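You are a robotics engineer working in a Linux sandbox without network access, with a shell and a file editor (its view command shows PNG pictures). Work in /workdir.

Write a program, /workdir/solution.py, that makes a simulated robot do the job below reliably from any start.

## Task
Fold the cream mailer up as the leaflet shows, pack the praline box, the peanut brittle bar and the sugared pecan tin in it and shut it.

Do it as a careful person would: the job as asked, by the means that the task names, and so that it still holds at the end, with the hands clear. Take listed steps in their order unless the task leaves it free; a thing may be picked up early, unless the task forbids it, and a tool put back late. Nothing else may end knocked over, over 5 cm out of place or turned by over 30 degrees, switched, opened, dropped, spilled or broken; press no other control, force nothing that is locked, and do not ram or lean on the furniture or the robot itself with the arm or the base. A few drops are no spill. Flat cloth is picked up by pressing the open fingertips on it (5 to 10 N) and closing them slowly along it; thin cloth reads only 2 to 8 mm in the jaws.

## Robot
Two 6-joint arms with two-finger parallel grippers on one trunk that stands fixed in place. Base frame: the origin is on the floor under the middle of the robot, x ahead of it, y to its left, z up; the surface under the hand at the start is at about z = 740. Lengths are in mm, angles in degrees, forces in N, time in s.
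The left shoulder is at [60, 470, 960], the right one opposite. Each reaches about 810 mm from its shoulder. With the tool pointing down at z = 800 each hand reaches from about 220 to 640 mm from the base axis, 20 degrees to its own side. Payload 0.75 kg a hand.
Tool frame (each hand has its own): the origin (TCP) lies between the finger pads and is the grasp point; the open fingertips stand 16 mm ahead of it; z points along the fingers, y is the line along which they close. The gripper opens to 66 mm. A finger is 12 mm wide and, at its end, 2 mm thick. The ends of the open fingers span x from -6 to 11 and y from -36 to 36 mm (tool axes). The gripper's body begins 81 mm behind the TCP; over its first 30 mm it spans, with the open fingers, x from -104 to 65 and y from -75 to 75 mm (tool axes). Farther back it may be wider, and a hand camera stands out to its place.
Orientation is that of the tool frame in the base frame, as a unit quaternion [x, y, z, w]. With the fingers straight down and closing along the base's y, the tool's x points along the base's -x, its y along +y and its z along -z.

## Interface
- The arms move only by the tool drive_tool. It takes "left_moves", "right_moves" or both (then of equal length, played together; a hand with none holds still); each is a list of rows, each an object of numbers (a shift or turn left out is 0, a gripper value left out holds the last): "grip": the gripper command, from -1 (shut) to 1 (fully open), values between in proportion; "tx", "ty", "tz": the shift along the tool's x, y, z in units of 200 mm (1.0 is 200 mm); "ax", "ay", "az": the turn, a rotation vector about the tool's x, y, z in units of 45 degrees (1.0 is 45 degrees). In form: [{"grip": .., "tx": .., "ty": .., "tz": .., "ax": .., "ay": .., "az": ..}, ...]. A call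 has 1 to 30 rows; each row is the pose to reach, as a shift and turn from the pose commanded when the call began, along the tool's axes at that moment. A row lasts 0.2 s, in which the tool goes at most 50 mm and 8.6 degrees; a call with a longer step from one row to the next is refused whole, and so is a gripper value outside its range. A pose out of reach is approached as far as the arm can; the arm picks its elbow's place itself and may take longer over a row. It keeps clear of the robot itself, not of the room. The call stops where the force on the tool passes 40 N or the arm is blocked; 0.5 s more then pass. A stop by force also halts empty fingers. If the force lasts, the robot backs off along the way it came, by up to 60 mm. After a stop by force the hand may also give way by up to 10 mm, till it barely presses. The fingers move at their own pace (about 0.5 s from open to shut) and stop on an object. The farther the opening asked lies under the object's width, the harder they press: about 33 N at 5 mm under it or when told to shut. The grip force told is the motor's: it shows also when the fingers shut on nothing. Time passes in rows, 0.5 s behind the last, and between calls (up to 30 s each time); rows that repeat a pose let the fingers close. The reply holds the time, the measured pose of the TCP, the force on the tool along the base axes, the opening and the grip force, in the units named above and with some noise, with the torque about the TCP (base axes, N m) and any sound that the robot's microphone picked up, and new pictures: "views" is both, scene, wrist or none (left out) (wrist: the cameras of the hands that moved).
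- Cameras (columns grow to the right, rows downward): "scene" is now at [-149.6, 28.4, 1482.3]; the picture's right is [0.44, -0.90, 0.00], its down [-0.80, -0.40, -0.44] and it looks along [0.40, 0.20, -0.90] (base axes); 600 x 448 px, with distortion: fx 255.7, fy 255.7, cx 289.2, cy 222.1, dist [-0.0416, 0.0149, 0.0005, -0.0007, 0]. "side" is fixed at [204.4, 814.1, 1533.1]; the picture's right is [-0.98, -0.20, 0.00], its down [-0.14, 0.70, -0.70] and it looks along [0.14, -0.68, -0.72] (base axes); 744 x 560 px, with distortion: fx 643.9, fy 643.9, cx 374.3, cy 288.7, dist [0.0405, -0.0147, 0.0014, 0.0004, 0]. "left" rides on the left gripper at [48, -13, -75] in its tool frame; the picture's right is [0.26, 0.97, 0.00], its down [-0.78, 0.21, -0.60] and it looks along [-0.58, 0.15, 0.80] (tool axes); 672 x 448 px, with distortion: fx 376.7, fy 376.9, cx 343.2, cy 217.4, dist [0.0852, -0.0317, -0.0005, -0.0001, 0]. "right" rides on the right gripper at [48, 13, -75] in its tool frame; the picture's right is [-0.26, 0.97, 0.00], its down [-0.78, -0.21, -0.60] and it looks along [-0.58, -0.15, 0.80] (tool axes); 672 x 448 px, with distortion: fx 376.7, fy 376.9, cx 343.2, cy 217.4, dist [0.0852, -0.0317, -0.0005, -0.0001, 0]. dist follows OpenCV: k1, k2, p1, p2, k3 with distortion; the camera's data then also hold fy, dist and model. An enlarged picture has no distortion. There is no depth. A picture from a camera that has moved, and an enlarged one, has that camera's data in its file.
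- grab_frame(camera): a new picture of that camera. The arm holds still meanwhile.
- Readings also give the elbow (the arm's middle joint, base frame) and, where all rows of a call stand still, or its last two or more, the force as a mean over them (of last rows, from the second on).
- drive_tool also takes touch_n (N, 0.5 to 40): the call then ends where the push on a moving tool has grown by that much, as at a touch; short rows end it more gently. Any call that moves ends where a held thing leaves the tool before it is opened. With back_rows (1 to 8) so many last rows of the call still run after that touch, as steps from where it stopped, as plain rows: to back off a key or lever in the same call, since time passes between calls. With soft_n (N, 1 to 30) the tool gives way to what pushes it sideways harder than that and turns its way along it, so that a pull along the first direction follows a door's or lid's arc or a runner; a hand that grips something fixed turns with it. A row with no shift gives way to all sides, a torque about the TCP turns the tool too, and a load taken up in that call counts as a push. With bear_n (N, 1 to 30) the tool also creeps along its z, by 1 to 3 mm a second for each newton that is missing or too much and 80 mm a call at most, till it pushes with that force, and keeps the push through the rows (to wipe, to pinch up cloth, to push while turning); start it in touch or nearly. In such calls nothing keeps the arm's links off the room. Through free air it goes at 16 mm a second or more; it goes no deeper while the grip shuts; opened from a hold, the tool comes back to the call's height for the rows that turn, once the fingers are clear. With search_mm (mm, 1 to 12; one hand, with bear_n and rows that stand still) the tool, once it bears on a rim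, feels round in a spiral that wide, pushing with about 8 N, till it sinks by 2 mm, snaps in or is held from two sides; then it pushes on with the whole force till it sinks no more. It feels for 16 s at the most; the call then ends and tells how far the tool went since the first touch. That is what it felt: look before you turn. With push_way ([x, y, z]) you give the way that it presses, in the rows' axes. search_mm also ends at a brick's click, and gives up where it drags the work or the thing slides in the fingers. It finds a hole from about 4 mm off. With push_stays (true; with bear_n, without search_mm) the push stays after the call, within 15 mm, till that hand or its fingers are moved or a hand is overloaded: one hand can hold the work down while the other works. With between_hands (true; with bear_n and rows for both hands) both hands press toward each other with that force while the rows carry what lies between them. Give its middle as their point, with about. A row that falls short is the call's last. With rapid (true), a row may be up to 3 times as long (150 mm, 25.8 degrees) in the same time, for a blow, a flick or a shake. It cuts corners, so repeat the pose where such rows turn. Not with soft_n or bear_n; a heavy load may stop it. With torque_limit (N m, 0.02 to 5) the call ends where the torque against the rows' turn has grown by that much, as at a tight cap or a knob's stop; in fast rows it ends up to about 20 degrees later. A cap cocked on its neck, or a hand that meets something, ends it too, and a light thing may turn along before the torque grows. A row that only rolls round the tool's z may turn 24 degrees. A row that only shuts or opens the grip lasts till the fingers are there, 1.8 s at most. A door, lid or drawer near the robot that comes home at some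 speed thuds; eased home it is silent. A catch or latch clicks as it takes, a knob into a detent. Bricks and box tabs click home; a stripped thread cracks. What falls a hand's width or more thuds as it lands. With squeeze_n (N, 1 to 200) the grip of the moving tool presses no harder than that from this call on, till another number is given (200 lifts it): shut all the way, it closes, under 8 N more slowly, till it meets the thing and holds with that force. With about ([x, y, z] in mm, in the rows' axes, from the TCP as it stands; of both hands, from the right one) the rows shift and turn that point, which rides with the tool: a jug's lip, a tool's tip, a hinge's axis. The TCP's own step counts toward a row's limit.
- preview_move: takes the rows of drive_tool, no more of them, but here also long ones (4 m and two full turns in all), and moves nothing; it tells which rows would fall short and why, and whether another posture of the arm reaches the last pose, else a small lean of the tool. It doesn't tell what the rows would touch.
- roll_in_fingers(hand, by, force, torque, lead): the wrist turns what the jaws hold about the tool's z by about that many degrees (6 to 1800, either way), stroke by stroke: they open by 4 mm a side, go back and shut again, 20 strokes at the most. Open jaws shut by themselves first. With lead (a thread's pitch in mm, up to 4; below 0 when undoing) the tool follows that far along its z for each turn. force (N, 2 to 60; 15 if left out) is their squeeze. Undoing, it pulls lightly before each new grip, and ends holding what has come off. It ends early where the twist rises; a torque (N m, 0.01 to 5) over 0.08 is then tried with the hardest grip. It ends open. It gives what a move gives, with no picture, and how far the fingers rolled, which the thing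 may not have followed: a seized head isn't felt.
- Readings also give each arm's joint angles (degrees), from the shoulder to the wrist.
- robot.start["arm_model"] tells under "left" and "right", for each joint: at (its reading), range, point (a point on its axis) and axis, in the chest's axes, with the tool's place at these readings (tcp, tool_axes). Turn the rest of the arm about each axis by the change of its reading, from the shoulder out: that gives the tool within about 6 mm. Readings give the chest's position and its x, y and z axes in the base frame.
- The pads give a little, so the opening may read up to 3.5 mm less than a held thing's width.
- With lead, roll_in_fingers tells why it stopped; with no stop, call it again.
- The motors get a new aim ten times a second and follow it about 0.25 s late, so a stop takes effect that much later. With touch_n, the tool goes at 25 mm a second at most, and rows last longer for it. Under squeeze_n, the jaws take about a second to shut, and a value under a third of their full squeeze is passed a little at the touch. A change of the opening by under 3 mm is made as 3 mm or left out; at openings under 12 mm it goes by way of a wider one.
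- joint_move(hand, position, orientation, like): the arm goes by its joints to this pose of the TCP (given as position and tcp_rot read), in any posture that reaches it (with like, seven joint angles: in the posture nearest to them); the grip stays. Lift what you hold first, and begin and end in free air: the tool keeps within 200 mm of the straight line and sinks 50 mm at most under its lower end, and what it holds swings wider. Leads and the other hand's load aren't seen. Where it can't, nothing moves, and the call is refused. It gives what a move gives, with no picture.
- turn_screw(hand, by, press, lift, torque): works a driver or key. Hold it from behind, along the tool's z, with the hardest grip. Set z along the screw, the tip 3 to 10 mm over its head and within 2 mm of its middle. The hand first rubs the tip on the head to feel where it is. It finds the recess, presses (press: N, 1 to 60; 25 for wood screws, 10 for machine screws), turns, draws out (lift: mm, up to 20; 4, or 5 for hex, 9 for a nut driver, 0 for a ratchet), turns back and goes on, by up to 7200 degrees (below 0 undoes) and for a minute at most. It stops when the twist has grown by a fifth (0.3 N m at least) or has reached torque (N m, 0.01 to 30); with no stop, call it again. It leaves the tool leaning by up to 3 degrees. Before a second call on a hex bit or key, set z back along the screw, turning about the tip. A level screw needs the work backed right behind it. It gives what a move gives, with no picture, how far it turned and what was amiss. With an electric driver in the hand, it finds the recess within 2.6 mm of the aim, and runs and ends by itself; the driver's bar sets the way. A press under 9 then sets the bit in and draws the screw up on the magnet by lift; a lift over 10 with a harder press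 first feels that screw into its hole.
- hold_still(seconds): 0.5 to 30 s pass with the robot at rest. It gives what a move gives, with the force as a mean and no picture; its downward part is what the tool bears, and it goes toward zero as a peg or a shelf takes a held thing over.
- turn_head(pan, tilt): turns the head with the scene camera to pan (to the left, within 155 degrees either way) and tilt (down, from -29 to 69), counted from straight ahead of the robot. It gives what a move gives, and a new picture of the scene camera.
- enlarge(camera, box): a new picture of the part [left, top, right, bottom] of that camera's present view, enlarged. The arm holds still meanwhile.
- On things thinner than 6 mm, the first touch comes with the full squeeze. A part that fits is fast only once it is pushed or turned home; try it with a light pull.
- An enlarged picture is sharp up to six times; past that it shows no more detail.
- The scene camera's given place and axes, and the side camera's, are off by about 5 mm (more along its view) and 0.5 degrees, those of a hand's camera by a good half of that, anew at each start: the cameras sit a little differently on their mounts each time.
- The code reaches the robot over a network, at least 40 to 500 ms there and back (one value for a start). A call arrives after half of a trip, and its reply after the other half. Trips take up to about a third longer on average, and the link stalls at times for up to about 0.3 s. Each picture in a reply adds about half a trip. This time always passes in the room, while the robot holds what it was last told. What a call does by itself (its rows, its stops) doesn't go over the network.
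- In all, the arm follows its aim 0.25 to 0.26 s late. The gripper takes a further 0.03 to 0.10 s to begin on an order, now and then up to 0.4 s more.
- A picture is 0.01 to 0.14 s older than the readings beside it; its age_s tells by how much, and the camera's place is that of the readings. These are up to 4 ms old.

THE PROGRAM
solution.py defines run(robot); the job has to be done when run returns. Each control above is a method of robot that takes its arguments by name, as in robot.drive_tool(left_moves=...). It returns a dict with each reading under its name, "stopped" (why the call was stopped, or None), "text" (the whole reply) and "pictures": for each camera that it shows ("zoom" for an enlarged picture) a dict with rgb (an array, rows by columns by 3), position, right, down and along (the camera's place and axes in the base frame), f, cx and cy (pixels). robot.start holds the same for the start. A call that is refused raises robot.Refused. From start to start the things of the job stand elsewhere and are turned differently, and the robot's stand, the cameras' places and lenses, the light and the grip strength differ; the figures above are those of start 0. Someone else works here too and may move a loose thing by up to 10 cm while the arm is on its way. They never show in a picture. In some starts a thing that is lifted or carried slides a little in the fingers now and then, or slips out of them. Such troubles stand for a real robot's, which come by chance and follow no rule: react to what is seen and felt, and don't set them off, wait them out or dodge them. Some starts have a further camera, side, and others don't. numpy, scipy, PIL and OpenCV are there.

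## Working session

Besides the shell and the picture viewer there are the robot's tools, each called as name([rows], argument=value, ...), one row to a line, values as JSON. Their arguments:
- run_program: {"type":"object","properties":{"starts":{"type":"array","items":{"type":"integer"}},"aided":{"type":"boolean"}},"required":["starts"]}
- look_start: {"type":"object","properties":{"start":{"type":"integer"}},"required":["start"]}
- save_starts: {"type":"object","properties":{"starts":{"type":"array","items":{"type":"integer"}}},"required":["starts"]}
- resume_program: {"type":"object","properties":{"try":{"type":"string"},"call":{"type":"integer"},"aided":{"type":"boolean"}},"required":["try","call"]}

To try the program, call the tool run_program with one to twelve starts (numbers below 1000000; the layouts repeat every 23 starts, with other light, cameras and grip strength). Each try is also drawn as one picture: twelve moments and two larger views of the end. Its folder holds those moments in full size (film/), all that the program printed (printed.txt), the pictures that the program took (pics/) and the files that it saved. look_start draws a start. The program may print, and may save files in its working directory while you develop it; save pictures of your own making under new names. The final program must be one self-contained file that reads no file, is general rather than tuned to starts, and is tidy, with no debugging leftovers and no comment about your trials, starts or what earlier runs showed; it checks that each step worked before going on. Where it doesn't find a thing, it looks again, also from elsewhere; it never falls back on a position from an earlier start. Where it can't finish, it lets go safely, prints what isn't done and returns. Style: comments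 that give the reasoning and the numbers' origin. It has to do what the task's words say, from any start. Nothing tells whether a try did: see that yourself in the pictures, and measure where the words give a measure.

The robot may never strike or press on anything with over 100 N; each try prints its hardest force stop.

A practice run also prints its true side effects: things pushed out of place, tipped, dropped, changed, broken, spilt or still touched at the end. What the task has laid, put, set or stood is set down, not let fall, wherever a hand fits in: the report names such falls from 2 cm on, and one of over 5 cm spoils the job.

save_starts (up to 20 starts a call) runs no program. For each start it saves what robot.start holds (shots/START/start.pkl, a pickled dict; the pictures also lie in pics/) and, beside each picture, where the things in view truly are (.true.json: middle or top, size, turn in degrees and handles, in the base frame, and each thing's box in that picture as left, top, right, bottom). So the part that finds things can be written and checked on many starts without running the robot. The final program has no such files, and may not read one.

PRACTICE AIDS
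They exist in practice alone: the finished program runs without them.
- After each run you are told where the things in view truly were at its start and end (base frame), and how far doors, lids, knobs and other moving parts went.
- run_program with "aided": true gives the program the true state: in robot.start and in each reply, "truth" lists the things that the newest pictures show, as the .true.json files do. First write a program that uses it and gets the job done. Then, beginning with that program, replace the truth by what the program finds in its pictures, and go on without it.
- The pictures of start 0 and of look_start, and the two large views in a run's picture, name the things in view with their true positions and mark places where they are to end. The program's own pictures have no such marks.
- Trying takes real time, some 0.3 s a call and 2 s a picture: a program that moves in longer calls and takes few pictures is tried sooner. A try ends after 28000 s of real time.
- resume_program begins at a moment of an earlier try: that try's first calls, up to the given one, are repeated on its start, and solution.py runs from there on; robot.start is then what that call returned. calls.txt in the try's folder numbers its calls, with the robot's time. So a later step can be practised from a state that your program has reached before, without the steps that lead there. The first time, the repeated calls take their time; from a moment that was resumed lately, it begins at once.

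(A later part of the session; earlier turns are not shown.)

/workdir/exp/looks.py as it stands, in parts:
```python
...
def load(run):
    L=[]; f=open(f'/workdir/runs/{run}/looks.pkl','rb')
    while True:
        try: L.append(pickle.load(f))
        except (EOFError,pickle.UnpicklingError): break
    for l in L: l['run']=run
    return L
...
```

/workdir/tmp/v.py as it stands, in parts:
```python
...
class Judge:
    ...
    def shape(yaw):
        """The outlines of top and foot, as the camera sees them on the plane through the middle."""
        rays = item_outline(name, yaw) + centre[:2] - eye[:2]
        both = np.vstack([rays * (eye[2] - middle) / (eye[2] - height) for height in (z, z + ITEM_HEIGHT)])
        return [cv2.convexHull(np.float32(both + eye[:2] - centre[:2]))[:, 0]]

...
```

```bash
cd /workdir && awk '/== #.*lock the right side/{p=1} /== #.*crease the left side/{p=0} p' runs/075_start120/log.txt | cut -c1-210; echo ......; awk '/== #.*crease the lid/{p=1} p' runs/075_start120/log.txt | cut -c1-210
```

```text
== #321 t552 lock the right side
  #328 roll_side R 86,-18,26 e-5,0,6 w14 | rT=93 ri=11 rfe=89 ro=90 rbe=89 ri=100 rT=73
  #330 wipe_down R 89,-18,27 e3,-0,1 w8 | mailer[381  4  2 -91  0] ri=111 rT=69
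  #332 wipe_down R 90,-20,25 e0,-2,-2 w9 | ri=106 rT=74
  #334 wipe_down R 89,-20,24 e-0,-2,-3 w9 | heard: click ri=100 rT=80
  #336 wipe_down R 90,-20,25 e0,0,1 w9 |
  #338 wipe_down R 90,-20,24 e1,0,0 w30 |
  #343 release L -43,-46,37 e1,-0,0 w30 |
  #347 SEE q0.92 [372.7  -0.1] -91.7 ro91 rT80 ri73 rbe86 ERR [-1.2  0.3] 0.1 ri-25 rfe-4 (2s)
== #347 t596 lock the right side
  #348 SEE q0.93 [372.6  -0.1] -91.7 ri70 ERR [-1.3  0.4] 0.1 ri-29 (0s)
  #353 hold_wall L -44,-44,38 e1,1,1 w2 |
  #355 hold_wall L -43,-45,38 e2,-0,1 w2 |
  #357 hold_wall L -43,-45,38 e0,0,-0 w2 |
  #358 SEE q0.96 [372.7  -1.1] -91.9 f89 ri67 ERR [-1.3  0.5] 0.1 ri-32 (1s)
  #363 roll_side R 89,-15,25 e-2,3,4 w12 |
  #365 wipe_down R 89,-16,26 e0,-1,1 w8 | mailer[381  1  2 -92  1]
  #367 wipe_down R 90,-18,24 e0,-2,-1 w9 |
  #369 wipe_down R 90,-18,24 e1,-2,-2 w9 |
  #371 wipe_down R 90,-18,23 e1,-2,-3 w9 |
  #373 wipe_down R 91,-20,19 e2,-4,-6 w9 | mailer[379  0  3 -92  2]
  #375 wipe_down R 92,-19,19 e1,1,-0 w9 |
  #377 wipe_down R 93,-18,18 e2,2,-1 w30 | ri=98
  #379 leave R 230,-14,111 e-0,-1,1 w30 | mailer[379 -1  2 -92  0]
  #382 release L -41,-46,38 e0,-0,0 w30 |
  #386 SEE q0.95 [372.1  -4.5] -92.4 ro91 rT93 ri87 rbe83 ERR [-1.1  0.1] 0.2 rT+11 ri-11 rbe-6 (2s)
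  #391 feel_down R 89,-21,67 e-1,-1,3 w0 |
  #393 press R 89,-21,65 e1,-0,-1 w0 | rT=91 ri=88
  #397 press_level R 86,-20,76 e-1,-0,1 w0 |
  #399 feel_down R 87,-21,66 e-0,-1,2 w0 |
  #401 feel_down R 87,-21,65 e-0,-1,5 w0 |
  #403 press R 91,-22,65 e4,-0,-0 w0 | mailer[379 -2  7 -92  4] rT=95 ri=84
  #405 leave R 231,-16,111 e1,-1,1 w0 | mailer[377 -8  2 -92  0]
  #407 SEE q0.95 [369.2 -11.4] -92.0  ERR [-1.2  0.2] 0.1 rbe-8 (0s)
== #407 t684 lock the right side
  #408 SEE q0.95 [369.2 -11.5] -92.0  ERR [-1.2  0.2] 0.1 rbe-7 (0s)
  #413 hold_wall L -45,-45,38 e-0,0,0 w2 |
  #415 hold_wall L -45,-45,38 e0,0,0 w2 |
  #417 hold_wall L -45,-44,38 e0,0,-0 w2 |
  #418 SEE q0.94 [369.4 -12.1] -92.0 f89 ERR [-1.3  0.4] 0.1 rbe-8 (1s)
  #420 slide_home L -54,-41,37 e2,-1,-0 w2 | mailer[382  2  2 -90  0]
  #421 SEE q0.96 [374.3  -2.1] -90.3  ERR [-1.4  0.3] 0.0 rbe-9 (0s)
  #426 roll_side R 87,-20,31 e-1,-2,1 w36 |
  #428 wipe_down R 88,-20,30 e2,-0,-1 w8 |
  #430 wipe_down R 88,-20,30 e-0,-0,-1 w9 |
  #432 wipe_down R 88,-21,29 e-0,-1,-1 w9 |
  #434 wipe_down R 88,-21,28 e-0,-1,-3 w9 |
  #436 wipe_down R 89,-22,25 e0,-2,-6 w9 | mailer[381  1  3 -90  2]
  #438 wipe_down R 89,-22,25 e1,0,0 w9 |
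  #440 wipe_down R 90,-21,24 e1,1,-0 w30 |
  #442 leave R 231,-20,109 e0,0,-1 w30 | mailer[380  1  2 -91  0]
  #445 release L -46,-47,37 e-1,-1,-0 w30 |
  #449 SEE q0.96 [372.4  -2.3] -90.9 ro91 rT96 ri83 ERR [-1.3  0.3] 0.1 rbe-8 (2s)
  #454 feel_down R 89,-21,66 e-0,-1,2 w0 |
  #456 feel_down R 89,-20,65 e-1,-0,5 w0 |
  #458 press R 89,-21,65 e1,-0,0 w0 |
  #462 press_level R 87,-20,76 e-0,0,1 w0 |
  #464 feel_down R 88,-20,66 e0,-0,2 w0 |
  #466 feel_down R 87,-20,66 e-0,-0,6 w0 |
  #468 press R 90,-21,65 e2,-0,-1 w0 | mailer[379  1  4 -91  2]
  #470 leave R 232,-18,110 e1,0,-0 w0 | mailer[379 -3  2 -91  0]
  #472 SEE q0.95 [371.5  -7.2] -91.4  ERR [-1.1  0.1] 0.2 rbe-8 (0s)
......
== #755 t1209 crease the lid
  #760 crease_lid L 18,-11,97 e-2,5,1 w0 | D=61 b=91
  #763 crease_lid L 20,18,127 e0,0,0 w0 | D=34
  #767 SEE q0.98 [371.5  -3. ] -90.2 D37 K54 lW91 ERR [0.7 0.3] 0.2 rW+9 (1s)
== #767 t1235 shut the lid
  #772 tuck_in L 0,-14,131 e0,-0,0 w59 |
  #774 tuck_in L 1,-20,108 e1,-2,-3 w52 | K=81 D=43
  #776 tuck_in L 1,-10,103 e1,1,1 w35 | K=120 D=46 b=88
  #778 tuck_in L -0,-19,85 e-0,2,3 w35 | K=122 D=58
  #780 tuck_in L -1,-30,85 e-1,9,5 w66 | K=93 D=50
  #782 tuck_in L -2,-26,96 e-2,17,17 w66 | mailer[376  1  1 -90  0] box[388  0 11 90  0] D=41
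  #784 tuck_in L 1,-53,118 e1,0,0 w66 | tin[382  3 43 117  0] K=67
  #786 leave L -229,-53,130 e1,1,0 w66 | D=34 b=91
  #789 leave R 230,-21,120 e0,-0,-0 w44 | bar[381  5 27 -90  0]
  #793 check_lid L -195,-38,194 e1,0,0 w66 |
  #796 SEE q0.99 [368.7  -2.8] -90.3 D36 K69 ERR [-1.1  0.5] 0.1 rW+12 (2s)
== #796 t1274 shut the lid
  #797 SEE q0.99 [369.9  -2.8] -90.3  ERR [0.1 0.4] -0.0 rW+11 (0s)
  #802 feel_down R 91,-16,65 e-1,-1,2 w44 |
  #804 hold_top R 92,-17,65 e1,-1,-0 w44 |
  #805 SEE q0.99 [368.8  -3.1] -90.3  ERR [-1.2  0.2] 0.0 rW+12 (0s)
  #810 tuck_in L 1,-14,127 e1,-0,0 w55 |
  #812 tuck_in L 0,-17,108 e0,0,-4 w52 | K=86 D=41
  #814 tuck_in L 0,-8,103 e0,3,1 w38 | K=119 D=45
  #816 tuck_in L -1,-18,84 e-1,4,2 w35 | K=122 D=59
  #818 tuck_in L -2,-33,82 e-2,6,1 w66 | K=109
  #820 tuck_in L -2,-40,78 e-2,3,-1 w66 | K=105 D=69
  #822 tuck_in L -2,-42,74 e-2,4,-1 w66 | K=98 D=80
  #824 tuck_in L -3,-44,64 e-3,3,-0 w65 | D=92 K=88
  #827 tuck_in L -1,-44,112 e-1,3,1 w66 |
  #836 check_lid L -195,-39,194 e1,-0,0 w66 |
  #839 SEE q0.94 [367.9  -3. ] -90.3 D94 K79 rW111 ERR [-1.1  0.3] 0.2 K-9 rW+16 (2s)
END t1339 real 1901
```

```bash
cd /workdir && awk '/== #.*lock the right side/{p=1} /== #.*crease the left side/{p=0} p' runs/075_start112/log.txt | cut -c1-210; echo ......; awk '/== #.*shut the lid/{p=1} p' runs/075_start119/log.txt | cut -c1-210
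```

```text
== #315 t586 lock the right side
  #322 roll_side R 86,-18,26 e-5,0,6 w15 | rT=86 ri=12 rfe=89 ro=89 rbe=89 ri=94 rT=76
  #324 wipe_down R 90,-18,28 e4,-1,2 w9 | ri=110 rT=70
  #326 wipe_down R 90,-19,26 e0,-1,-2 w9 |
  #328 wipe_down R 90,-19,26 e0,-1,-2 w9 | ri=106 rT=74
  #330 wipe_down R 90,-19,26 e1,-1,-2 w9 |
  #332 wipe_down R 91,-20,25 e1,-1,-3 w9 | heard: click ri=100 rT=81
  #334 wipe_down R 90,-20,25 e-0,-0,-0 w9 |
  #336 wipe_down R 91,-19,25 e0,1,0 w30 |
  #341 release L -43,-45,37 e1,-0,-0 w30 |
  #345 SEE q0.91 [372.   -2.2] -90.9 ro91 rT82 ri71 ERR [-1.2  0.4] -0.1 ri-27 rfe-4 (2s)
== #345 t640 lock the right side
  #346 SEE q0.91 [371.9  -2.2] -90.9  ERR [-1.4  0.5] -0.1 ri-30 (0s)
  #351 hold_wall L -45,-44,38 e0,1,0 w2 | mailer[371  0  2 -91  0]
  #353 hold_wall L -45,-45,38 e0,-0,0 w2 |
  #355 hold_wall L -45,-44,38 e0,0,0 w2 |
  #356 SEE q0.94 [370.6  -2.7] -90.9 f89 ri64 ERR [-1.3  0.6] -0.1 ri-33 (1s)
  #358 slide_home L -45,-41,38 e2,-2,-0 w2 | mailer[373  0  2 -90  0]
  #359 SEE q0.94 [373.7  -2.5] -90.7  ERR [-1.1  0.2] -0.1 ri-34 rfe-5 (0s)
  #364 roll_side R 87,-15,27 e-4,3,6 w13 | mailer[376  4  2 -90  1]
  #366 wipe_down R 87,-17,28 e0,-1,2 w9 | mailer[375  2  3 -91  1]
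  #368 wipe_down R 88,-19,26 e1,-2,-2 w9 |
  #370 wipe_down R 88,-19,26 e1,-2,-2 w9 | mailer[374  1  1 -91  0]
  #372 wipe_down R 88,-19,26 e1,-2,-3 w9 | ri=97 rT=83
  #374 wipe_down R 88,-19,25 e1,-3,-4 w9 |
  #376 wipe_down R 89,-21,22 e2,-4,-7 w9 | mailer[373  0  3 -92  2]
  #378 wipe_down R 89,-21,21 e0,0,-1 w9 |
  #380 wipe_down R 90,-19,22 e1,1,-0 w30 | mailer[373  0  2 -92  0]
  #385 release L -47,-44,37 e-1,-0,-0 w30 |
  #389 SEE q0.94 [373.5  -2. ] -91.3 ro90 rT97 ri82 rbe87 ERR [-1.2  0.4] -0.0 rT+13 ri-13 rfe-5 (2s)
  #394 feel_down R 90,-20,66 e0,0,2 w0 |
  #396 feel_down R 89,-20,65 e-1,0,5 w0 | ri=94
  #398 press R 89,-20,65 e0,0,-0 w0 | rT=91 ri=89
  #402 press_level R 87,-19,75 e-1,1,-0 w0 |
  #404 feel_down R 88,-20,65 e0,-0,1 w0 |
  #406 feel_down R 87,-20,65 e-1,-0,5 w0 |
  #408 press R 88,-20,65 e1,0,-0 w0 |
  #412 SEE q0.94 [372.9  -2.8] -91.4 rbe83 ERR [-1.4  0.5] -0.1 rT+7 ri-8 rfe-5 rbe-7 (0s)
== #412 t748 lock the right side
  #413 SEE q0.94 [372.9  -2.8] -91.4  ERR [-1.4  0.5] -0.1 rT+8 ri-9 rfe-5 rbe-8 (0s)
  #418 hold_wall L -45,-43,36 e-0,2,-1 w2 |
  #420 hold_wall L -45,-44,36 e-0,0,-1 w2 |
  #422 hold_wall L -45,-44,36 e-0,0,-0 w2 |
  #423 SEE q0.94 [372.2  -3.3] -91.5 f89 ERR [-1.3  0.6] -0.1 rT+10 ri-11 rfe-5 rbe-8 (1s)
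  #428 roll_side R 89,-18,30 e1,-0,0 w36 |
  #430 wipe_down R 90,-19,30 e1,-1,-0 w9 |
  #432 wipe_down R 90,-19,30 e0,0,-0 w9 |
  #434 wipe_down R 90,-19,30 e0,-0,-0 w9 | mailer[372 -2  1 -92  0]
  #436 wipe_down R 90,-19,29 e0,-0,-1 w9 | rT=93
  #438 wipe_down R 91,-19,28 e1,-0,-2 w9 |
  #440 wipe_down R 91,-20,26 e1,-1,-4 w10 |
  #442 wipe_down R 93,-20,23 e4,-1,-7 w13 | mailer[371 -3  3 -92  1]
  #446 wipe_down R 93,-19,22 e-0,1,-1 w9 | STOP stopped in row 8 (right hand): the held thing left the tool; mailer[371 -3  1 -92  0]
  #448 wipe_down R 93,-19,21 e-0,1,-1 w30 |
  #453 release L -35,-44,44 e7,1,8 w30 | mailer[370 -8  1 -91  0]
  #455 leave L -219,-47,122 e10,3,12 w30 |
  #457 SEE q0.94 [370.2 -11. ] -91.7 ro90 rT102 ri76 ERR [-1.5  0.5] -0.1 rT+10 ri-11 rfe-5 rbe-8 (2s)
  #462 feel_down R 90,-21,65 e0,-1,1 w0 |
  #464 feel_down R 89,-21,65 e-0,-1,5 w0 |
  #466 press R 91,-21,65 e2,-0,-0 w0 | mailer[370 -8  3 -91  1]
  #468 lift_off R 90,-20,74 e-2,1,1 w0 | mailer[370 -10  1 -91  0]
  #470 press_level R 87,-18,76 e-0,2,1 w0 |
  #472 feel_down R 88,-20,65 e0,-0,1 w0 |
  #474 feel_down R 87,-20,65 e-1,-0,5 w0 |
  #476 press R 89,-20,65 e2,0,-0 w0 | mailer[370 -10  3 -91  1] ri=86
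  #478 leave R 231,-16,110 e0,-0,0 w0 | mailer[370 -13  1 -92  0]
  #480 SEE q0.93 [370.1 -15.8] -92.2  ERR [-1.5  0.6] -0.2 rT+10 ri-11 rfe-5 rbe-8 (0s)
......
== #604 t961 shut the lid
  #609 tuck_in L -0,-12,131 e-0,1,-0 w59 |
  #611 tuck_in L 0,-18,108 e0,-1,-3 w52 | K=80 D=43
  #613 tuck_in L 0,-11,102 e0,1,0 w36 | K=116 D=46
  #615 tuck_in L -0,-20,83 e-0,1,1 w36 | D=62
  #617 tuck_in L -2,-34,80 e-2,5,-0 w66 | K=109 D=57
  #619 tuck_in L -2,-41,77 e-2,3,-2 w66 | box[378  4 11 -89  0] K=105 D=68
  #621 tuck_in L -2,-43,74 e-2,3,-1 w66 | K=99 D=79
  #623 tuck_in L -2,-44,63 e-2,3,-1 w66 | D=91 K=88
  #626 tuck_in L -1,-44,111 e-1,2,-0 w66 |
  #635 check_lid L -190,-40,198 e1,-0,0 w66 |
  #638 SEE q0.99 [369.6   1.8] -89.2 D93 K85 ERR [-1.1  0.2] -0.0 rW+6 (2s)
END t1012 real 1473
```

```bash
cd /workdir && cat > exp/showlook.py <<'E'
import sys,pickle,cv2,numpy as np
sys.path.insert(0,'/workdir/tmp')
from v import *
def recs(d):
    f=open(f'/workdir/runs/{d}/looks.pkl','rb')
    while True:
        try: yield pickle.load(f)
        except EOFError: return
if __name__=='__main__':
    ims=[]
    for a in sys.argv[1:]:
        d,n=a.split(':')
        r=[r for r in recs(d) if r['n']==int(n)][0]
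        im=cv2.imdecode(r['pic']['rgb'],1)[...,::-1].copy(); h,w=im.shape[:2]
        ims.append(cv2.resize(im[int(h*.2):int(h*.9),int(w*.15):int(w*.95)],None,fx=1.0,fy=1.0))
    cv2.imwrite('/workdir/tmp/a.png',np.hstack(ims))
E
python exp/showlook.py 075_start120:347 075_start112:345; python - <<'E'
import sys; sys.path.insert(0,'/workdir/exp')
from showlook import *
import glob
for d in sorted(glob.glob('/workdir/runs/075_*')):
    r=list(recs(d.split('/')[-1]))[-1]
    print(d[-3:],{t['name'][13:]:round(t['now'],1) for t in r['truth'] if 'now' in t and any(k in t['name'] for k in('lid','tuck','back wall','front wall'))})
E
```

```text
112 {}
113 {}
114 {'right lid wing': 95.3}
115 {}
116 {}
117 {}
118 {}
119 {}
120 {}
121 {}
122 {}
123 {}
```

View /workdir/tmp/a.png

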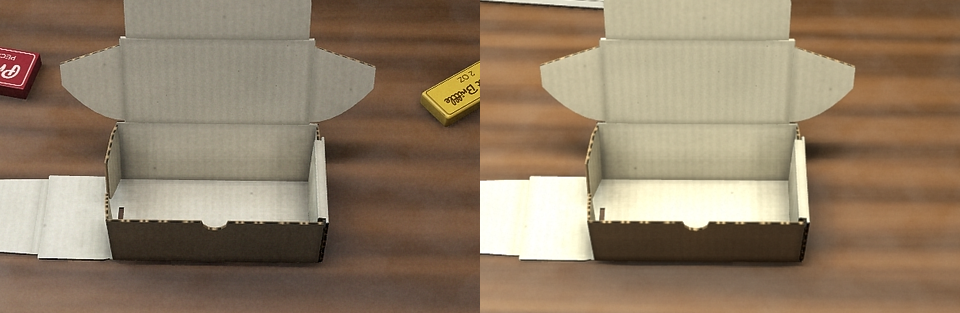

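```bash
cd /workdir && sed -n 150,385p src/c_vision.py
```

```text
    clear = view.sample(view.clear, line) > 0.9
    return np.maximum(np.where(signs[:, None], signed, either), 0) ** 2 * clear, clear


# ------------------------------------------------------------------ seeing the mailer

def make_rim():
    """Points along all panels' outlines: panel, place, outward way, and the crease they lie on."""
    rim = []
    for index, (name, (_, _, _, outline)) in enumerate(PANELS.items()):
        turning = np.sign(cv2.contourArea(np.float32(outline), True))
        for a, b in zip(outline, np.roll(outline, -1, 0)):
            length = np.linalg.norm(b - a)
            for u in (np.arange(round(length / 7)) + 0.5) / max(round(length / 7), 1):
                p, out = a + u * (b - a), turning * np.array([b[1] - a[1], a[0] - b[0]]) / length
                beyond = panel_at(p + 0.6 * out)
                rim.append((index, *p, *out, -1 if beyond < 0 else max(index, beyond)))
    rim = np.array(rim)
    return rim[:, 0].astype(int), rim[:, 1:3], rim[:, 3:5], rim[:, 5].astype(int)


FLAT = Plan((-260, -140), (260, 280), 0.5)
PANEL_MAP = np.max([(i + 1) * FLAT.filled(panel[3]) for i, panel in enumerate(PANELS.values())], 0).astype(int) - 1


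def panel_at(p):
    i = np.clip(np.round((p[..., :2] - FLAT.low) / FLAT.cell).astype(int), 0, np.array(PANEL_MAP.shape) - 1)
    return PANEL_MAP[i[..., 0], i[..., 1]]


RIM = make_rim()


def stacked(box):
    frames = box.frames()
    return np.array([frames[name][0] for name in PANELS]), np.array([frames[name][1] for name in PANELS])


def card_hit(R, t, eye, P):
    """How far in front of the points P the rays from the eye first meet card (-inf: never), and which."""
    start = np.einsum("ki,kij->kj", eye - t, R)[:, None]
    ray = (P - eye) @ R
    share = (CARD / 2 - start[..., 2]) / np.where(abs(ray[..., 2]) < 1e-6, 1e-6, ray[..., 2])
    hit = (panel_at(np.clip(start + share[..., None] * ray, -999, 999)) == np.arange(len(R))[:, None]) & (share > 0)
    ahead = np.where(hit, 1 - share, -np.inf)
    return ahead.max(0) * np.linalg.norm(P - eye, axis=1), ahead.argmax(0)


def faces(box, R, t, eye):
    """Whether each panel shows its inner face, and how bright it is beside level card."""
    inner = ((eye - t) * R[:, :, 2]).sum(1) > CARD / 2
    # The light is overhead, so the bent tuck flap shades all that is under it.
    shade = np.interp(np.where(inner, 1, -1) * R[:, 2, 2], (-0.1, 0.05, 0.4, 0.8), (0.2, 0.5, 0.75, 1))
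    return inner, shade * np.where(inner, np.interp(box.angles["tuck"] + box.angles["lid"], (20, 50, 90), (1, 0.45, 0.2)), 1)


def visible_rim(view, box, camera):
    """Points on the edges of the faces that a camera sees.

    Gives their panels, their places on the flat blank, their outward normals in the picture
    and the sign of their step in brightness.
    """
    (R, t), eye = stacked(box), camera[1]
    inner, shade = faces(box, R, t, eye)
    open_rim = abs(np.array([0, *box.angles.values(), 90]))[RIM[3]] > 25
    index, flat, out, crease = (part[open_rim] for part in RIM)
    A, local = R[index], np.c_[flat, CARD * inner[index]]
    P = np.einsum("nij,nj->ni", A, local) + t[index]
    outward = np.einsum("nij,nj->ni", A[:, :, :2], out)
    along = np.cross(A[:, :, 2], outward)
    across = np.cross(along, P - eye)
    across *= (np.sign((across * outward).sum(1)) / np.linalg.norm(across, axis=1))[:, None]
    uv = view.pixels(P, camera)
    normals = (view.pixels(P + along, camera) - uv)[:, ::-1] * [1, -1]
    normals *= (np.sign((normals * (view.pixels(P + across, camera) - uv)).sum(1)) / (np.linalg.norm(normals, axis=1) + 1e-9))[:, None]
    gap, behind = card_hit(R, t, eye, P + 4 * across)
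    backed, bright, raised = gap > -np.inf, shade[index] > 0.7, P[:, 2] > TABLE + 8
    cut = (crease < 0) & raised & ((outward * (eye - P)).sum(1) > 0)
    # Beside a cut edge that shows, the clearer step is on the side of the brighter card.
    local[cut & ~bright, 2] = CARD - local[cut & ~bright, 2]
    contrast = np.log(shade[index] / np.where(backed & ~(cut & bright), shade[behind], 0.4))   # wood, cut edge
    keep = ((card_hit(R, t, eye, P - 2 * outward)[0] < 0.5) & ((uv > -30) & (uv < view.size + 30)).all(1)
            & (cut | ~backed | (abs(contrast) > 0.2)) & (raised | bright))      # a wall's foot is lost in its shadow
    signs = np.sign(contrast) * (abs(contrast) > 0.45) * bright
    return index[keep], local[keep], normals[keep], signs[keep]


def placed(box, index, local):
    R, t = stacked(box)
    return np.einsum("nij,nj->ni", R[index], local) + t[index]


def mailer_outline(view, model):
    """For align(); model(x) gives the mailer and the camera."""

    def outline(x):
        index, local, normals, signs = visible_rim(view, *model(x))

        def pixels(x):
            box, camera = model(x)
            # The last parameter is the blur by which a bright thing looks bigger.
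            return view.pixels(placed(box, index, local), camera) + x[-1] * signs[:, None] * normals

        return pixels, normals, signs

    return outline


def evidence(view, box):
    """The edges of this mailer that the picture shows, and those that it should show."""
    index, local, normals, signs = visible_rim(view, box, view.camera)
    uv = view.pixels(placed(box, index, local))
    steps, clear = edge_steps(view, uv, normals, signs, np.arange(-3, 3.1))
    # Points that fall together in the picture count once.
    weight = clear.all(1) / np.exp(-(abs(uv[:, None] - uv) ** 2).sum(2) / 32).sum(1)
    return np.array([weight @ np.minimum(steps.max(1), 1), weight.sum()])


class Judge:
    """Rates how well a mailer explains a picture, by its edges and by its faces; a second picture may count too."""

    SHADES = np.linspace(0.1, 1, 10)

    def __init__(self, view, leaflet, second=None):
        self.view, self.second = view, second and Judge(second, leaflet)
        tones, use = view.tones[::2, ::2], view.clear[::2, ::2].copy()
        if leaflet is not None:      # it is as white as card
            use *= 1 - view.covered(np.c_[leaflet, np.full(len(leaflet), TABLE)])[::2, ::2]
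        wood = np.median(tones[use > 0], axis=0)
        card = np.median(tones[view.light[::2, ::2] >= np.percentile(view.light, 98), 1])
        # Faces that look down are lit by the wood, and take on its colour.
        models = [wood] + [(np.log(shade + 0.1) / 0.15, np.interp(shade, (0.2, 0.4), ((card + wood[1]) / 2, card))) for shade in self.SHADES]
        misfits = np.array([np.minimum((((tones - model) / (2.5, 1.2)) ** 2).sum(2) / 4, 1) for model in models])
        self.gains = ((misfits[0] - misfits) * use).reshape(len(models), -1)

    def __call__(self, box):
        (R, t), eye = stacked(box), self.view.camera[1]
        drawn = np.zeros(self.view.dark[::2, ::2].shape, np.uint8)
        corners = [np.c_[panel[3], np.full(len(panel[3]), CARD / 2)] @ A.T + p for panel, A, p in zip(PANELS.values(), R, t)]
        for points, shade in sorted(zip(corners, faces(box, R, t, eye)[1]), key=lambda face: -np.linalg.norm(face[0].mean(0) - eye)):
            cv2.fillPoly(drawn, [np.int32(8 * self.view.pixels(points))], 1 + int(abs(self.SHADES - shade).argmin()), shift=4)
        # A tuck flap bent that far under a raised lid would look like the lid, but it would spring back.
        impossible = box.angles["tuck"] > 85 and box.angles["lid"] < 50
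        # About 0.9 of true edge points are found, and 0.2 of false ones. One counts as 200 pixels of a face.
        rating = evidence(self.view, box) @ [1, -0.55] + self.gains[drawn.ravel(), np.arange(drawn.size)].sum() / 50
        return rating - 50 * impossible + (self.second(box) if self.second else 0)


def search_place(view, box, reach, step):
    """The mailer, shifted by up to `reach` and turned to where its edges fit the picture best."""
    index, local, normals, _ = visible_rim(view, box, view.camera)
    points, facing = (placed(box, index, local) - box.origin)[::2], np.degrees(np.arctan2(normals[::2, 1], normals[::2, 0]))
    slopes = [cv2.Sobel(view.tones, -1, *order) / 4 for order in ((1, 0), (0, 1))]
    maps = []
    for a in range(0, 180, 15):
        edges = np.clip(np.linalg.norm(cos(a) * slopes[0] + sin(a) * slopes[1], axis=2) - 0.4
                        - np.linalg.norm(cos(a) * slopes[1] - sin(a) * slopes[0], axis=2), 0, 1) * view.clear
        maps.append(cv2.blur(cv2.dilate(edges, np.ones((3, 3))), (step, step)) + 0.4 * (1 - view.clear))
    maps = np.array(maps)
    shifts = np.array([(x, y, 0) for x in range(-reach, reach + 1, step) for y in range(-reach, reach + 1, step)])
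    best = (-np.inf,)
    for turn in np.arange(-reach, reach + 1, step * 1.5) / 3:
        uv = np.clip(view.pixels(box.origin + shifts[:, None] + points @ rot_z(turn).T).round(), 0, view.size - 1).astype(int)
        fit = maps[np.round((facing - turn) / 15).astype(int) % 12, uv[..., 1], uv[..., 0]].mean(1)
        if fit.max() > best[0]:
            best = (fit.max(), shifts[fit.argmax()], turn)
    return box.moved(*best[1:])


def search_angles(judge, box, likely):
    """Tries each of these creases through its whole range; on equal evidence the likely angle wins."""
    for name, angle in likely.items():
        # The lid stops on the front wall, the tuck flap on the wings.
        tried = [box.angles[name], *range(-6, {"lid": 94, "tuck": 118}.get(name, 146), 3)]
        box = max((box.folded({name: a}, box.tipped) for a in tried),
                  key=lambda box: judge(box) - min(abs(box.angles[name] - angle) / 20, 1.5))
    return box


def refine(view, box, spreads, reaches):
    """Fits the place and the creases' angles, which are known to `spreads`."""
    names = [name for name in CREASES if spreads[name]]

    def model(x):
        angles = {name: box.angles[name] + change for name, change in zip(names, x[3:])}
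        return box.folded(angles, box.tipped).moved(x[:2], x[2]), view.camera

    return model(align(view, mailer_outline(view, model), [5, 5, 2, *map(spreads.get, names), 0.3], reaches)[0])[0]


def track(judge, before, expected, spreads, tippings):
    """The mailer as the picture shows it, and the share of its edges that are found.

    It is sought near its last place with only the expected creases changed; where that
    leaves edges unexplained, with all broken creases changed, and then with any, farther away.
    """
    view, found = judge.view, []
    loose = {name: expected.get(name, before.angles[name]) for name in CREASES if spreads[name]}
    broken = {name: angle for name, angle in loose.items() if angle or name in expected}
    ways = [{name: before.angles[name] + u * (a - before.angles[name]) for name, a in expected.items()}
            for u in np.linspace(0, 1, 11 if expected else 1)]
    for reach, step, likely in ((10, 2, expected), (10, 2, broken), (120, 6, loose)):
        guesses = [before.folded(angles, tipped) for tipped in tippings for angles in ways[::10]]
        box = max((refine(view, search_place(view, box, reach, step), spreads, (6, 4)) for box in guesses), key=judge)
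        box = max([box] + [box.folded(angles, box.tipped) for angles in ways], key=judge)
        found.append(refine(view, search_angles(judge, box, likely), spreads, (6, 4, 3)))
        box = max(found, key=judge)
        seen, sought = evidence(view, box)
        if seen > (0.85 if likely is expected else 0.72) * sought:
            break
    return box, seen / max(sought, 45)


def card_score(view):
    """Near 1 on card, near -1 on wood, 0 where the robot is in the way."""
    return np.clip((view.light - 0.72) / 0.1, -1, 1) * (1 - view.dark)


def find_blank(view):
    """The flat blank, wherever it lies, and the share of its outline that is seen there."""
    plan = Plan((150, -560), (760, 560), 4)
    shape = lambda yaw: [panel[3] @ rot_z(yaw)[:2, :2].T for panel in PANELS.values()]
    _, origin, yaw = plan.match(plan.seen(view, card_score(view)), shape, range(-180, 180, 3), 20)
    model = lambda x: (Mailer(origin + [x[0], x[1], 0], rot_z(yaw + x[2])), view.camera)
    x, _, found, sought = align(view, mailer_outline(view, model), [8, 8, 4, 0.5], (12, 6, 4))
    return model(x)[0], found / max(sought, 100)


# ------------------------------------------------------------------ seeing the other things

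ITEM_HEIGHT = 16.0
# Length, width, and the wrapper's range of hue and least saturation. The table's hue is 20 to 33.
ITEMS = {"praline box": (95, 50, (-85, 13), 0.1),
         "peanut brittle bar": (100, 40, (37, 66), 0.36),
         "sugared pecan tin": (53, 53, (72, 185), 0.14)}
```

```bash
cd /workdir && for d in runs/06[5-9]_* runs/07[0-5]_*; do [ -f $d/log.txt ] && awk -v d=$(basename $d) '/^== /{s=($0~/lock the/); c=0; done=0} s&&/click/{c=1} s&&/wipe_down/{w=1} s&&w&&/SEE/&&!done{sub(/.*SEE q[0-9.]* \[[^]]*\] [-0-9.]*/,""); sub(/ERR \[[^]]*\] [-0-9.]*/,"| ERR"); print d,c?"click":"-----",$0; done=1; w=0}' $d/log.txt; done | awk '{print}' | sed 's/([0-9]*s)//' | grep -v " click .*[lr]i\(8[5-9]\|9[0-9]\|1[01][0-9]\) " | head -70
```

```text
071_start46 click  ro90 rT95 ri83 rbe87 | ERR rT+15 ri-16 rfe-4 
071_start46 click  lo90 lT96 li83 lbe86 | ERR lT+16 li-16 
071_start48 click  lo90 lT97 li82 | ERR lT+17 li-17 lbe-9 
071_start49 click  ro90 rT97 ri82 | ERR rT+16 ri-17 rbe-6 
071_start55 click  lo90 lT97 li82 | ERR lT+15 li-16 lfe-4 lbe-10 
071_start59 click  ro90 rT95 ri84 rbe86 | ERR rT+13 ri-14 
071_start59 click  lo90 lT97 li81 | ERR lT+16 li-17 lbe-5 
071_start60 -----  ro90 rT98 ri80 | ERR rT+14 ri-15 rbe-6 
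071_start60 -----  ro90 rT105 ri73 | ERR rT+17 ri-18 rbe-7 
071_start60 click  lo90 lT99 li80 | ERR lT+18 li-19 lbe-6 
071_start64 click  ro90 rT95 ri84 | ERR rT+15 ri-15 rbe-8 
071_start64 click  lo90 lT97 li82 | ERR lT+16 li-17 lbe-9 
071_start66 click  lo90 lT98 li81 | ERR lT+16 li-17 lbe-7 
071_start67 click  ro90 rT97 ri82 | ERR rT+16 ri-16 rbe-6 
071_start67 click  lo90 lT98 li80 | ERR lT+17 li-19 lbe-5 
071_start68 click  ro90 rT97 ri82 | ERR rT+16 ri-16 rbe-7 
071_start68 click  lo90 lT98 li80 | ERR lT+16 li-19 lbe-7 
072_start47 click  lo90 lT96 li83 | ERR lT+16 li-15 lbe-9 
072_start50 click  ro90 rT96 ri82 | ERR rT+14 ri-15 rbe-6 
072_start50 click  lo90 lT99 li80 lbe89 | ERR lT+18 li-18 lfe-5 
072_start51 click  lo90 lT96 li82 | ERR lT+14 li-17 lbe-8 
072_start52 click  ro90 rT96 ri83 | ERR rT+16 ri-16 rbe-7 
072_start52 -----  lo90 lT92 li86 | ERR lT+12 li-12 lfe-5 lbe-7 
072_start52 -----  lo91 lT93 li95 | ERR lT+13 lfe-4 lbe-8 
072_start53 click  lo90 lT97 li82 | ERR lT+15 li-16 lbe-10 
072_start56 click  ro90 rT97 ri82 | ERR rT+16 ri-16 
072_start56 click  lo90 lT98 li80 | ERR lT+19 li-19 
072_start57 click  lo90 lT96 li82 | ERR lT+15 li-17 lbe-8 
072_start58 click  lo90 lT97 li81 | ERR lT+17 li-16 lbe-9 
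072_start63 click  ro90 rT95 ri84 | ERR rT+15 ri-15 
072_start63 click  lo90 lT95 li83 | ERR lT+14 li-16 lbe-5 
072_start65 -----  ro90 rT98 ri81 rbe81 | ERR rT+9 ri-9 rbe-8 
072_start65 -----  ro90 rT100 ri79 | ERR rT+6 ri-6 rbe-8 
072_start65 -----  lo90 lT97 li81 | ERR lT+7 li-16 lbe-9 
072_start65 -----  lo90 lT97 li81 | ERR lT+12 li-13 lbe-9 
072_start84 click  lo90 lT96 li82 | ERR lT+15 li-16 lbe-8 
072_start85 click  ro90 rT96 ri83 rbe81 | ERR rT+16 ri-16 rbe-8 
072_start85 click  lo90 lT98 li81 lfe100 lbe81 | ERR lT+18 li-18 lfe+10 lbe-8 
075_start112 click  ro91 rT82 ri71 | ERR ri-27 rfe-4 
075_start112 -----  ro90 rT97 ri82 rbe87 | ERR rT+13 ri-13 rfe-5 
075_start112 -----  ro90 rT102 ri76 | ERR rT+10 ri-11 rfe-5 rbe-8 
075_start112 -----  lo91 lT97 li81 | ERR lT+13 li-14 lbe-8 
075_start112 -----  f89 lo91 lT92 li86 | ERR lbe-8 
075_start113 click  ro90 rT97 ri82 | ERR rT+16 ri-17 rbe-8 
075_start113 click  lo90 lT96 li81 | ERR lT+16 li-17 lbe-5 
075_start114 click  ro90 rT98 ri81 | ERR rT+18 ri-18 rbe-6 
075_start114 click  lo90 lT98 li80 | ERR lT+18 li-19 lbe-7 
075_start115 click  ro90 rT95 ri84 rbe87 | ERR rT+14 ri-14 rfe-5 
075_start115 click  lo91 lT96 li82 lbe86 | ERR lT+15 li-16 
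075_start116 click  lo90 lT95 li84 | ERR lT+15 li-15 lbe-8 
075_start117 click  ro90 rT97 ri81 | ERR rT+16 ri-17 rbe-4 
075_start117 click  lo91 lT96 li83 | ERR lT+16 li-16 lbe-7 
075_start118 click  ro90 rT98 ri80 | ERR rT+18 ri-18 rbe-7 
075_start118 click  lo90 lT96 li82 | ERR lT+16 li-17 lbe-8 
075_start119 click  lo91 lT96 li82 | ERR lT+16 li-17 lbe-6 
075_start120 click  ro91 rT80 ri73 rbe86 | ERR ri-25 rfe-4 
075_start120 -----  ro91 rT93 ri87 rbe83 | ERR rT+11 ri-11 rbe-6 
075_start120 -----  ro91 rT96 ri83 | ERR rbe-8 
075_start120 click  lo90 lT96 li82 lfe98 | ERR lT+16 li-17 lfe+9 lbe-6 
075_start121 click  lo90 lT97 li81 | ERR lT+17 li-18 lbe-7 
075_start122 click  ro90 rT96 ri82 | ERR rT+17 ri-17 rbe-7 
075_start123 click  ro90 rT97 ri82 | ERR rT+16 ri-17 
075_start123 click  lo90 lT98 li80 lbe87 | ERR lT+18 li-18 
```

```bash
cd /workdir && for d in runs/07[12]_*; do echo -n "$(basename $d) "; grep "tuck_in" $d/log.txt | sed -n '3,5p' | sed 's/.*tuck_in L//; s/box\[[^]]*\]//; s/tin\[[^]]*\]//; s/bar\[[^]]*\]//' | tr -d '\n'; echo; done; for d in runs/075_*; do echo -n "$(basename $d) "; grep "tuck_in" $d/log.txt | sed -n '3,5p' | sed 's/.*tuck_in L//; s/box\[[^]]*\]//; s/tin\[[^]]*\]//; s/bar\[[^]]*\]//' | tr -d '\n'; echo; done; sed -n 1,91p src/b_mailer.py
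```

```text
071_start46 
071_start48  1,-10,103 e1,1,0 w36 | K=115 D=48 b=88 1,-21,84 e1,0,2 w36 | D=63 -0,-34,82 e-0,5,1 w66 | K=109 D=58
071_start49 
071_start55  1,-10,104 e1,1,2 w36 | K=112 D=48 0,-21,84 e0,-0,2 w36 | D=63 -3,-34,82 e-3,5,1 w66 | K=108 D=60
071_start59  0,-10,102 e0,2,-0 w37 | K=112 D=48 0,-19,84 e0,2,2 w36 | D=62 -2,-33,81 e-2,6,0 w66 | K=108 D=59
071_start60 
071_start61 
071_start62 
071_start64  -0,-10,102 e-0,2,-0 w35 | K=114 D=48 -1,-19,84 e-1,3,2 w35 | D=61 -2,-32,82 e-2,7,1 w66 | K=109 D=56
071_start66  -1,-9,104 e-1,2,1 w36 | K=115 D=46 -1,-20,84 e-1,2,1 w36 | D=61 -1,-32,83 e-1,7,2 w66 | K=109 D=54
071_start67  1,-10,102 e1,2,0 w37 | K=114 D=48 0,-19,84 e0,2,2 w36 | D=60 -2,-32,83 e-2,7,2 w66 | K=109 D=55
071_start68  0,-10,103 e0,2,1 w36 | K=112 D=48 -1,-22,83 e-1,-1,1 w36 | D=63 -2,-32,83 e-2,6,2 w66 | K=108 D=55
072_start47  1,-10,103 e1,2,1 w35 | K=115 D=47 0,-20,84 e0,1,2 w36 | D=62 -2,-31,82 e-2,7,2 w66 | K=109 D=56
072_start50  -0,-10,101 e-0,2,-1 w35 | K=115 D=47 -1,-19,83 e-1,2,1 w36 |  D=61 -3,-33,81 e-3,6,0 w66 | K=109 D=57
072_start51  2,-12,102 e2,-1,0 w35 | K=114 D=48 -0,-21,82 e-0,0,-0 w36 | D=63 -2,-34,82 e-2,5,1 w66 | K=109 D=58
072_start52  -0,-9,104 e-0,2,1 w37 | K=114 D=48 -1,-18,84 e-1,3,2 w37 | D=60 -2,-33,81 e-2,6,1 w66 | K=108
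072_start53  -1,-11,102 e-1,1,0 w36 | K=111 D=50 -1,-18,84 e-1,3,2 w36 | K=115 D=62 -1,-32,82 e-1,7,1 w66 | K=109 D=58
072_start56  -0,-10,104 e-0,2,2 w37 | K=113 D=51 0,-21,84 e0,0,2 w37 | mailer[376  3  1 -90  0] D=68 -2,-34,82 e-2,5,1 w66 |  K=108 D=59
072_start57  0,-11,101 e0,0,-1 w37 | K=114 D=52 0,-20,84 e0,2,2 w37 | D=63 -1,-33,81 e-1,5,1 w66 | K=108 D=59
072_start58  1,-11,103 e1,0,1 w35 | K=114 D=48 0,-21,84 e0,1,2 w37 | D=60 -3,-33,82 e-3,5,1 w66 | K=108 D=58
072_start63  0,-10,103 e0,1,1 w36 | K=112 D=47 -0,-19,85 e-0,3,2 w36 | K=115 D=60 -2,-33,83 e-2,6,2 w66 | K=109 D=56
072_start65 
072_start84  -0,-10,102 e-0,1,0 w35 | K=114 D=47 -1,-20,83 e-1,1,1 w35 | D=61 -2,-33,82 e-2,6,1 w66 | K=109 D=56
072_start85  -1,-9,102 e-1,2,0 w36 | K=113 D=47 -1,-18,84 e-1,3,2 w36 | D=60 -2,-32,82 e-2,6,2 w66 | K=108 D=56
075_start112  -1,-9,102 e-1,3,-0 w35 | K=114 D=46 -0,-18,84 e-0,3,2 w35 | K=117 D=60 b=89 -2,-34,81 e-2,5,0 w66 | K=109
075_start113  -0,-10,102 e-0,2,-0 w36 | K=114 D=47 0,-18,84 e0,3,2 w36 | D=60 b=89 -2,-32,82 e-2,7,1 w66 | K=109 D=56
075_start114  0,-11,102 e0,1,0 w37 | K=114 D=47 b=88 -0,-20,84 e-0,1,2 w36 | D=61 -2,-31,83 e-2,8,3 w66 | K=109 D=54
075_start115  1,-10,103 e1,2,0 w35 | K=114 D=47 b=88 0,-20,84 e0,1,2 w35 | D=63 -3,-34,82 e-3,5,1 w66 | K=108 D=59
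075_start116  1,-10,103 e1,2,0 w36 | mailer[374  2  1 -89  0] K=113 D=48 b=88 0,-18,84 e0,3,2 w36 |  K=117 D=60 -2,-34,81 e-2,5,1 w66 | mailer[372  3  2 -88  0]  K=108 D=58
075_start117  1,-11,102 e1,1,0 w35 | K=117 D=47 1,-19,85 e1,3,3 w35 | K=121 D=60 -0,-33,84 e-0,6,3 w66 | K=109 D=56
075_start118  -0,-11,101 e-0,1,-1 w35 | K=112 D=49 0,-20,84 e0,2,2 w35 | D=61 -1,-33,82 e-1,5,2 w66 | K=108 D=58
075_start119  0,-11,102 e0,1,0 w36 | K=116 D=46 -0,-20,83 e-0,1,1 w36 | D=62 -2,-34,80 e-2,5,-0 w66 | K=109 D=57
075_start120  1,-10,103 e1,1,1 w35 | K=120 D=46 b=88 -0,-19,85 e-0,2,3 w35 | K=122 D=58 -1,-30,85 e-1,9,5 w66 | K=93 D=50
075_start121  -0,-9,101 e-0,3,-1 w35 | K=118 D=47 -1,-19,84 e-1,2,2 w35 | D=60 -1,-32,83 e-1,7,3 w66 |  K=109 D=54
075_start122  0,-11,101 e0,1,-1 w36 |    K=110 D=50 -1,-19,82 e-1,2,0 w36 | mailer[377 -5  1 -90  0] D=64 -2,-33,82 e-2,6,1 w66 | K=108 D=59
075_start123  -0,-11,102 e-0,1,-1 w35 | K=112 D=49 -0,-19,83 e-0,2,1 w35 |  K=116 D=62 -2,-31,82 e-2,7,2 w66 | K=109 D=56


# ------------------------------------------------------------------ the mailer
# Its frame: the middle of the floor panel's underside; x along the long side, y toward the
# lid, z up. All outlines are measured from pictures of the flat blank.

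CARD = 3.0


def mirrored(half):
    return half + [(-x, y) for x, y in half[::-1]]


def make_panels():
    """name: (parent, a point of the crease, its axis, outline when flat). Parents come first."""
    panels = {
        "floor": (None, (0, 0), X, mirrored([(93.3, -44), (93.3, 44)])),
        "front": ("floor", (0, -44), -X, mirrored(
            [(0, -95.3), (5.5, -96.7), (9.7, -100.8), (11.2, -106.2), (89.8, -106.2), (89.8, -44)])),
        "back": ("floor", (0, 44), X, mirrored([(89.8, 44), (89.8, 107)])),
        "lid": ("back", (0, 107), X, mirrored([(82.1, 107), (82.1, 191.6)])),
        "tuck": ("lid", (0, 191.6), X, mirrored(
            [(76.8, 191.6), (76.9, 226), (75.4, 234.6), (70.5, 242), (63, 246.7), (54.5, 248.1)])),
    }
    ear = [(89.8, 47), (124.7, 47.2), (128.5, 51), (128.5, 88.7), (104, 103.3), (89.8, 104.4)]
    sides = {
        "outer": ("floor", 93.3, [(93.3, -44), (97, -45.1), (155.4, -45.1), (155.4, 45.1), (97, 45.1), (93.3, 44)]),
        "top": ("outer", 156.4, [(155.4, -40.8), (163.1, -40.8), (163.1, 40.8), (155.4, 40.8)]),
        "inner": ("top", 163.1, [(163.1, -40.8), (222.1, -37.7), (222.1, -10), (224.5, -8),
                                 (224.5, 8), (222.1, 10), (222.1, 37.7), (163.1, 40.8)]),
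        "front ear": ("front", 89.8, [(x, -y) for x, y in ear]),
        "back ear": ("back", 89.8, ear),
        "wing": ("lid", 82.1, [(82.1, 109.8), (91, 111), (100, 114.2), (109, 119.5), (118, 126.8),
                               (126.5, 135.6), (134.8, 146), (134.8, 165.9), (82.1, 184.6)]),
    }
    for hand, side in SIDE.items():
        for name, (parent, x, outline) in sides.items():
            parent = f"{hand} {parent}" if parent in sides else parent
            panels[f"{hand} {name}"] = (parent, (side * x, 0), -side * Y, [(side * u, v) for u, v in outline])
    return {name: (parent, np.array([*point, CARD / 2]), axis, np.array(outline, float))
            for name, (parent, point, axis, outline) in panels.items()}


PANELS = make_panels()
CREASES = list(PANELS)[1:]


class Mailer:
    """Where the mailer stands with its floor down, and how far each crease is folded (90 is square).

    While it is tipped, the heavy lid lies flat and the floor is raised instead.
    """

    def __init__(self, origin, R, angles=None, tipped=False):
        self.origin, self.R, self.tipped = np.array(origin, float), R, tipped
        self.angles = {**dict.fromkeys(CREASES, 0.0), **(angles or {})}

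    def folded(self, angles, tipped=False):
        return Mailer(self.origin, self.R, {**self.angles, **angles}, tipped)

    def moved(self, shift, turn):
        return Mailer(self.origin + [shift[0], shift[1], 0], rot_z(turn) @ self.R, self.angles, self.tipped)

    @property
    def tilt(self):
        return self.angles["back"] * self.tipped

    def at(self, *p):
        return self.origin + self.R @ np.array(p, float)

    def local(self, p):
        return (p - self.origin) @ self.R

    @property
    def yaw(self):
        return np.degrees(np.arctan2(self.R[1, 0], self.R[0, 0]))

    def frames(self):
        """For each panel (R, t): a point p of the flat blank now lies at R p + t."""
        floor, hinge = self.R @ rot(-self.tilt * X), PANELS["back"][1]
        frames = {"floor": (floor, self.at(*hinge) - floor @ hinge)}
        for name in CREASES:
            parent, point, axis, _ = PANELS[name]
            R, t = frames[parent]
            turned = R @ rot(axis * self.angles[name])
            frames[name] = (turned, t + R @ point - turned @ point)
        return frames

    def on(self, name, *p):
        R, t = self.frames()[name]
        return R @ np.array(p, float) + t
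```

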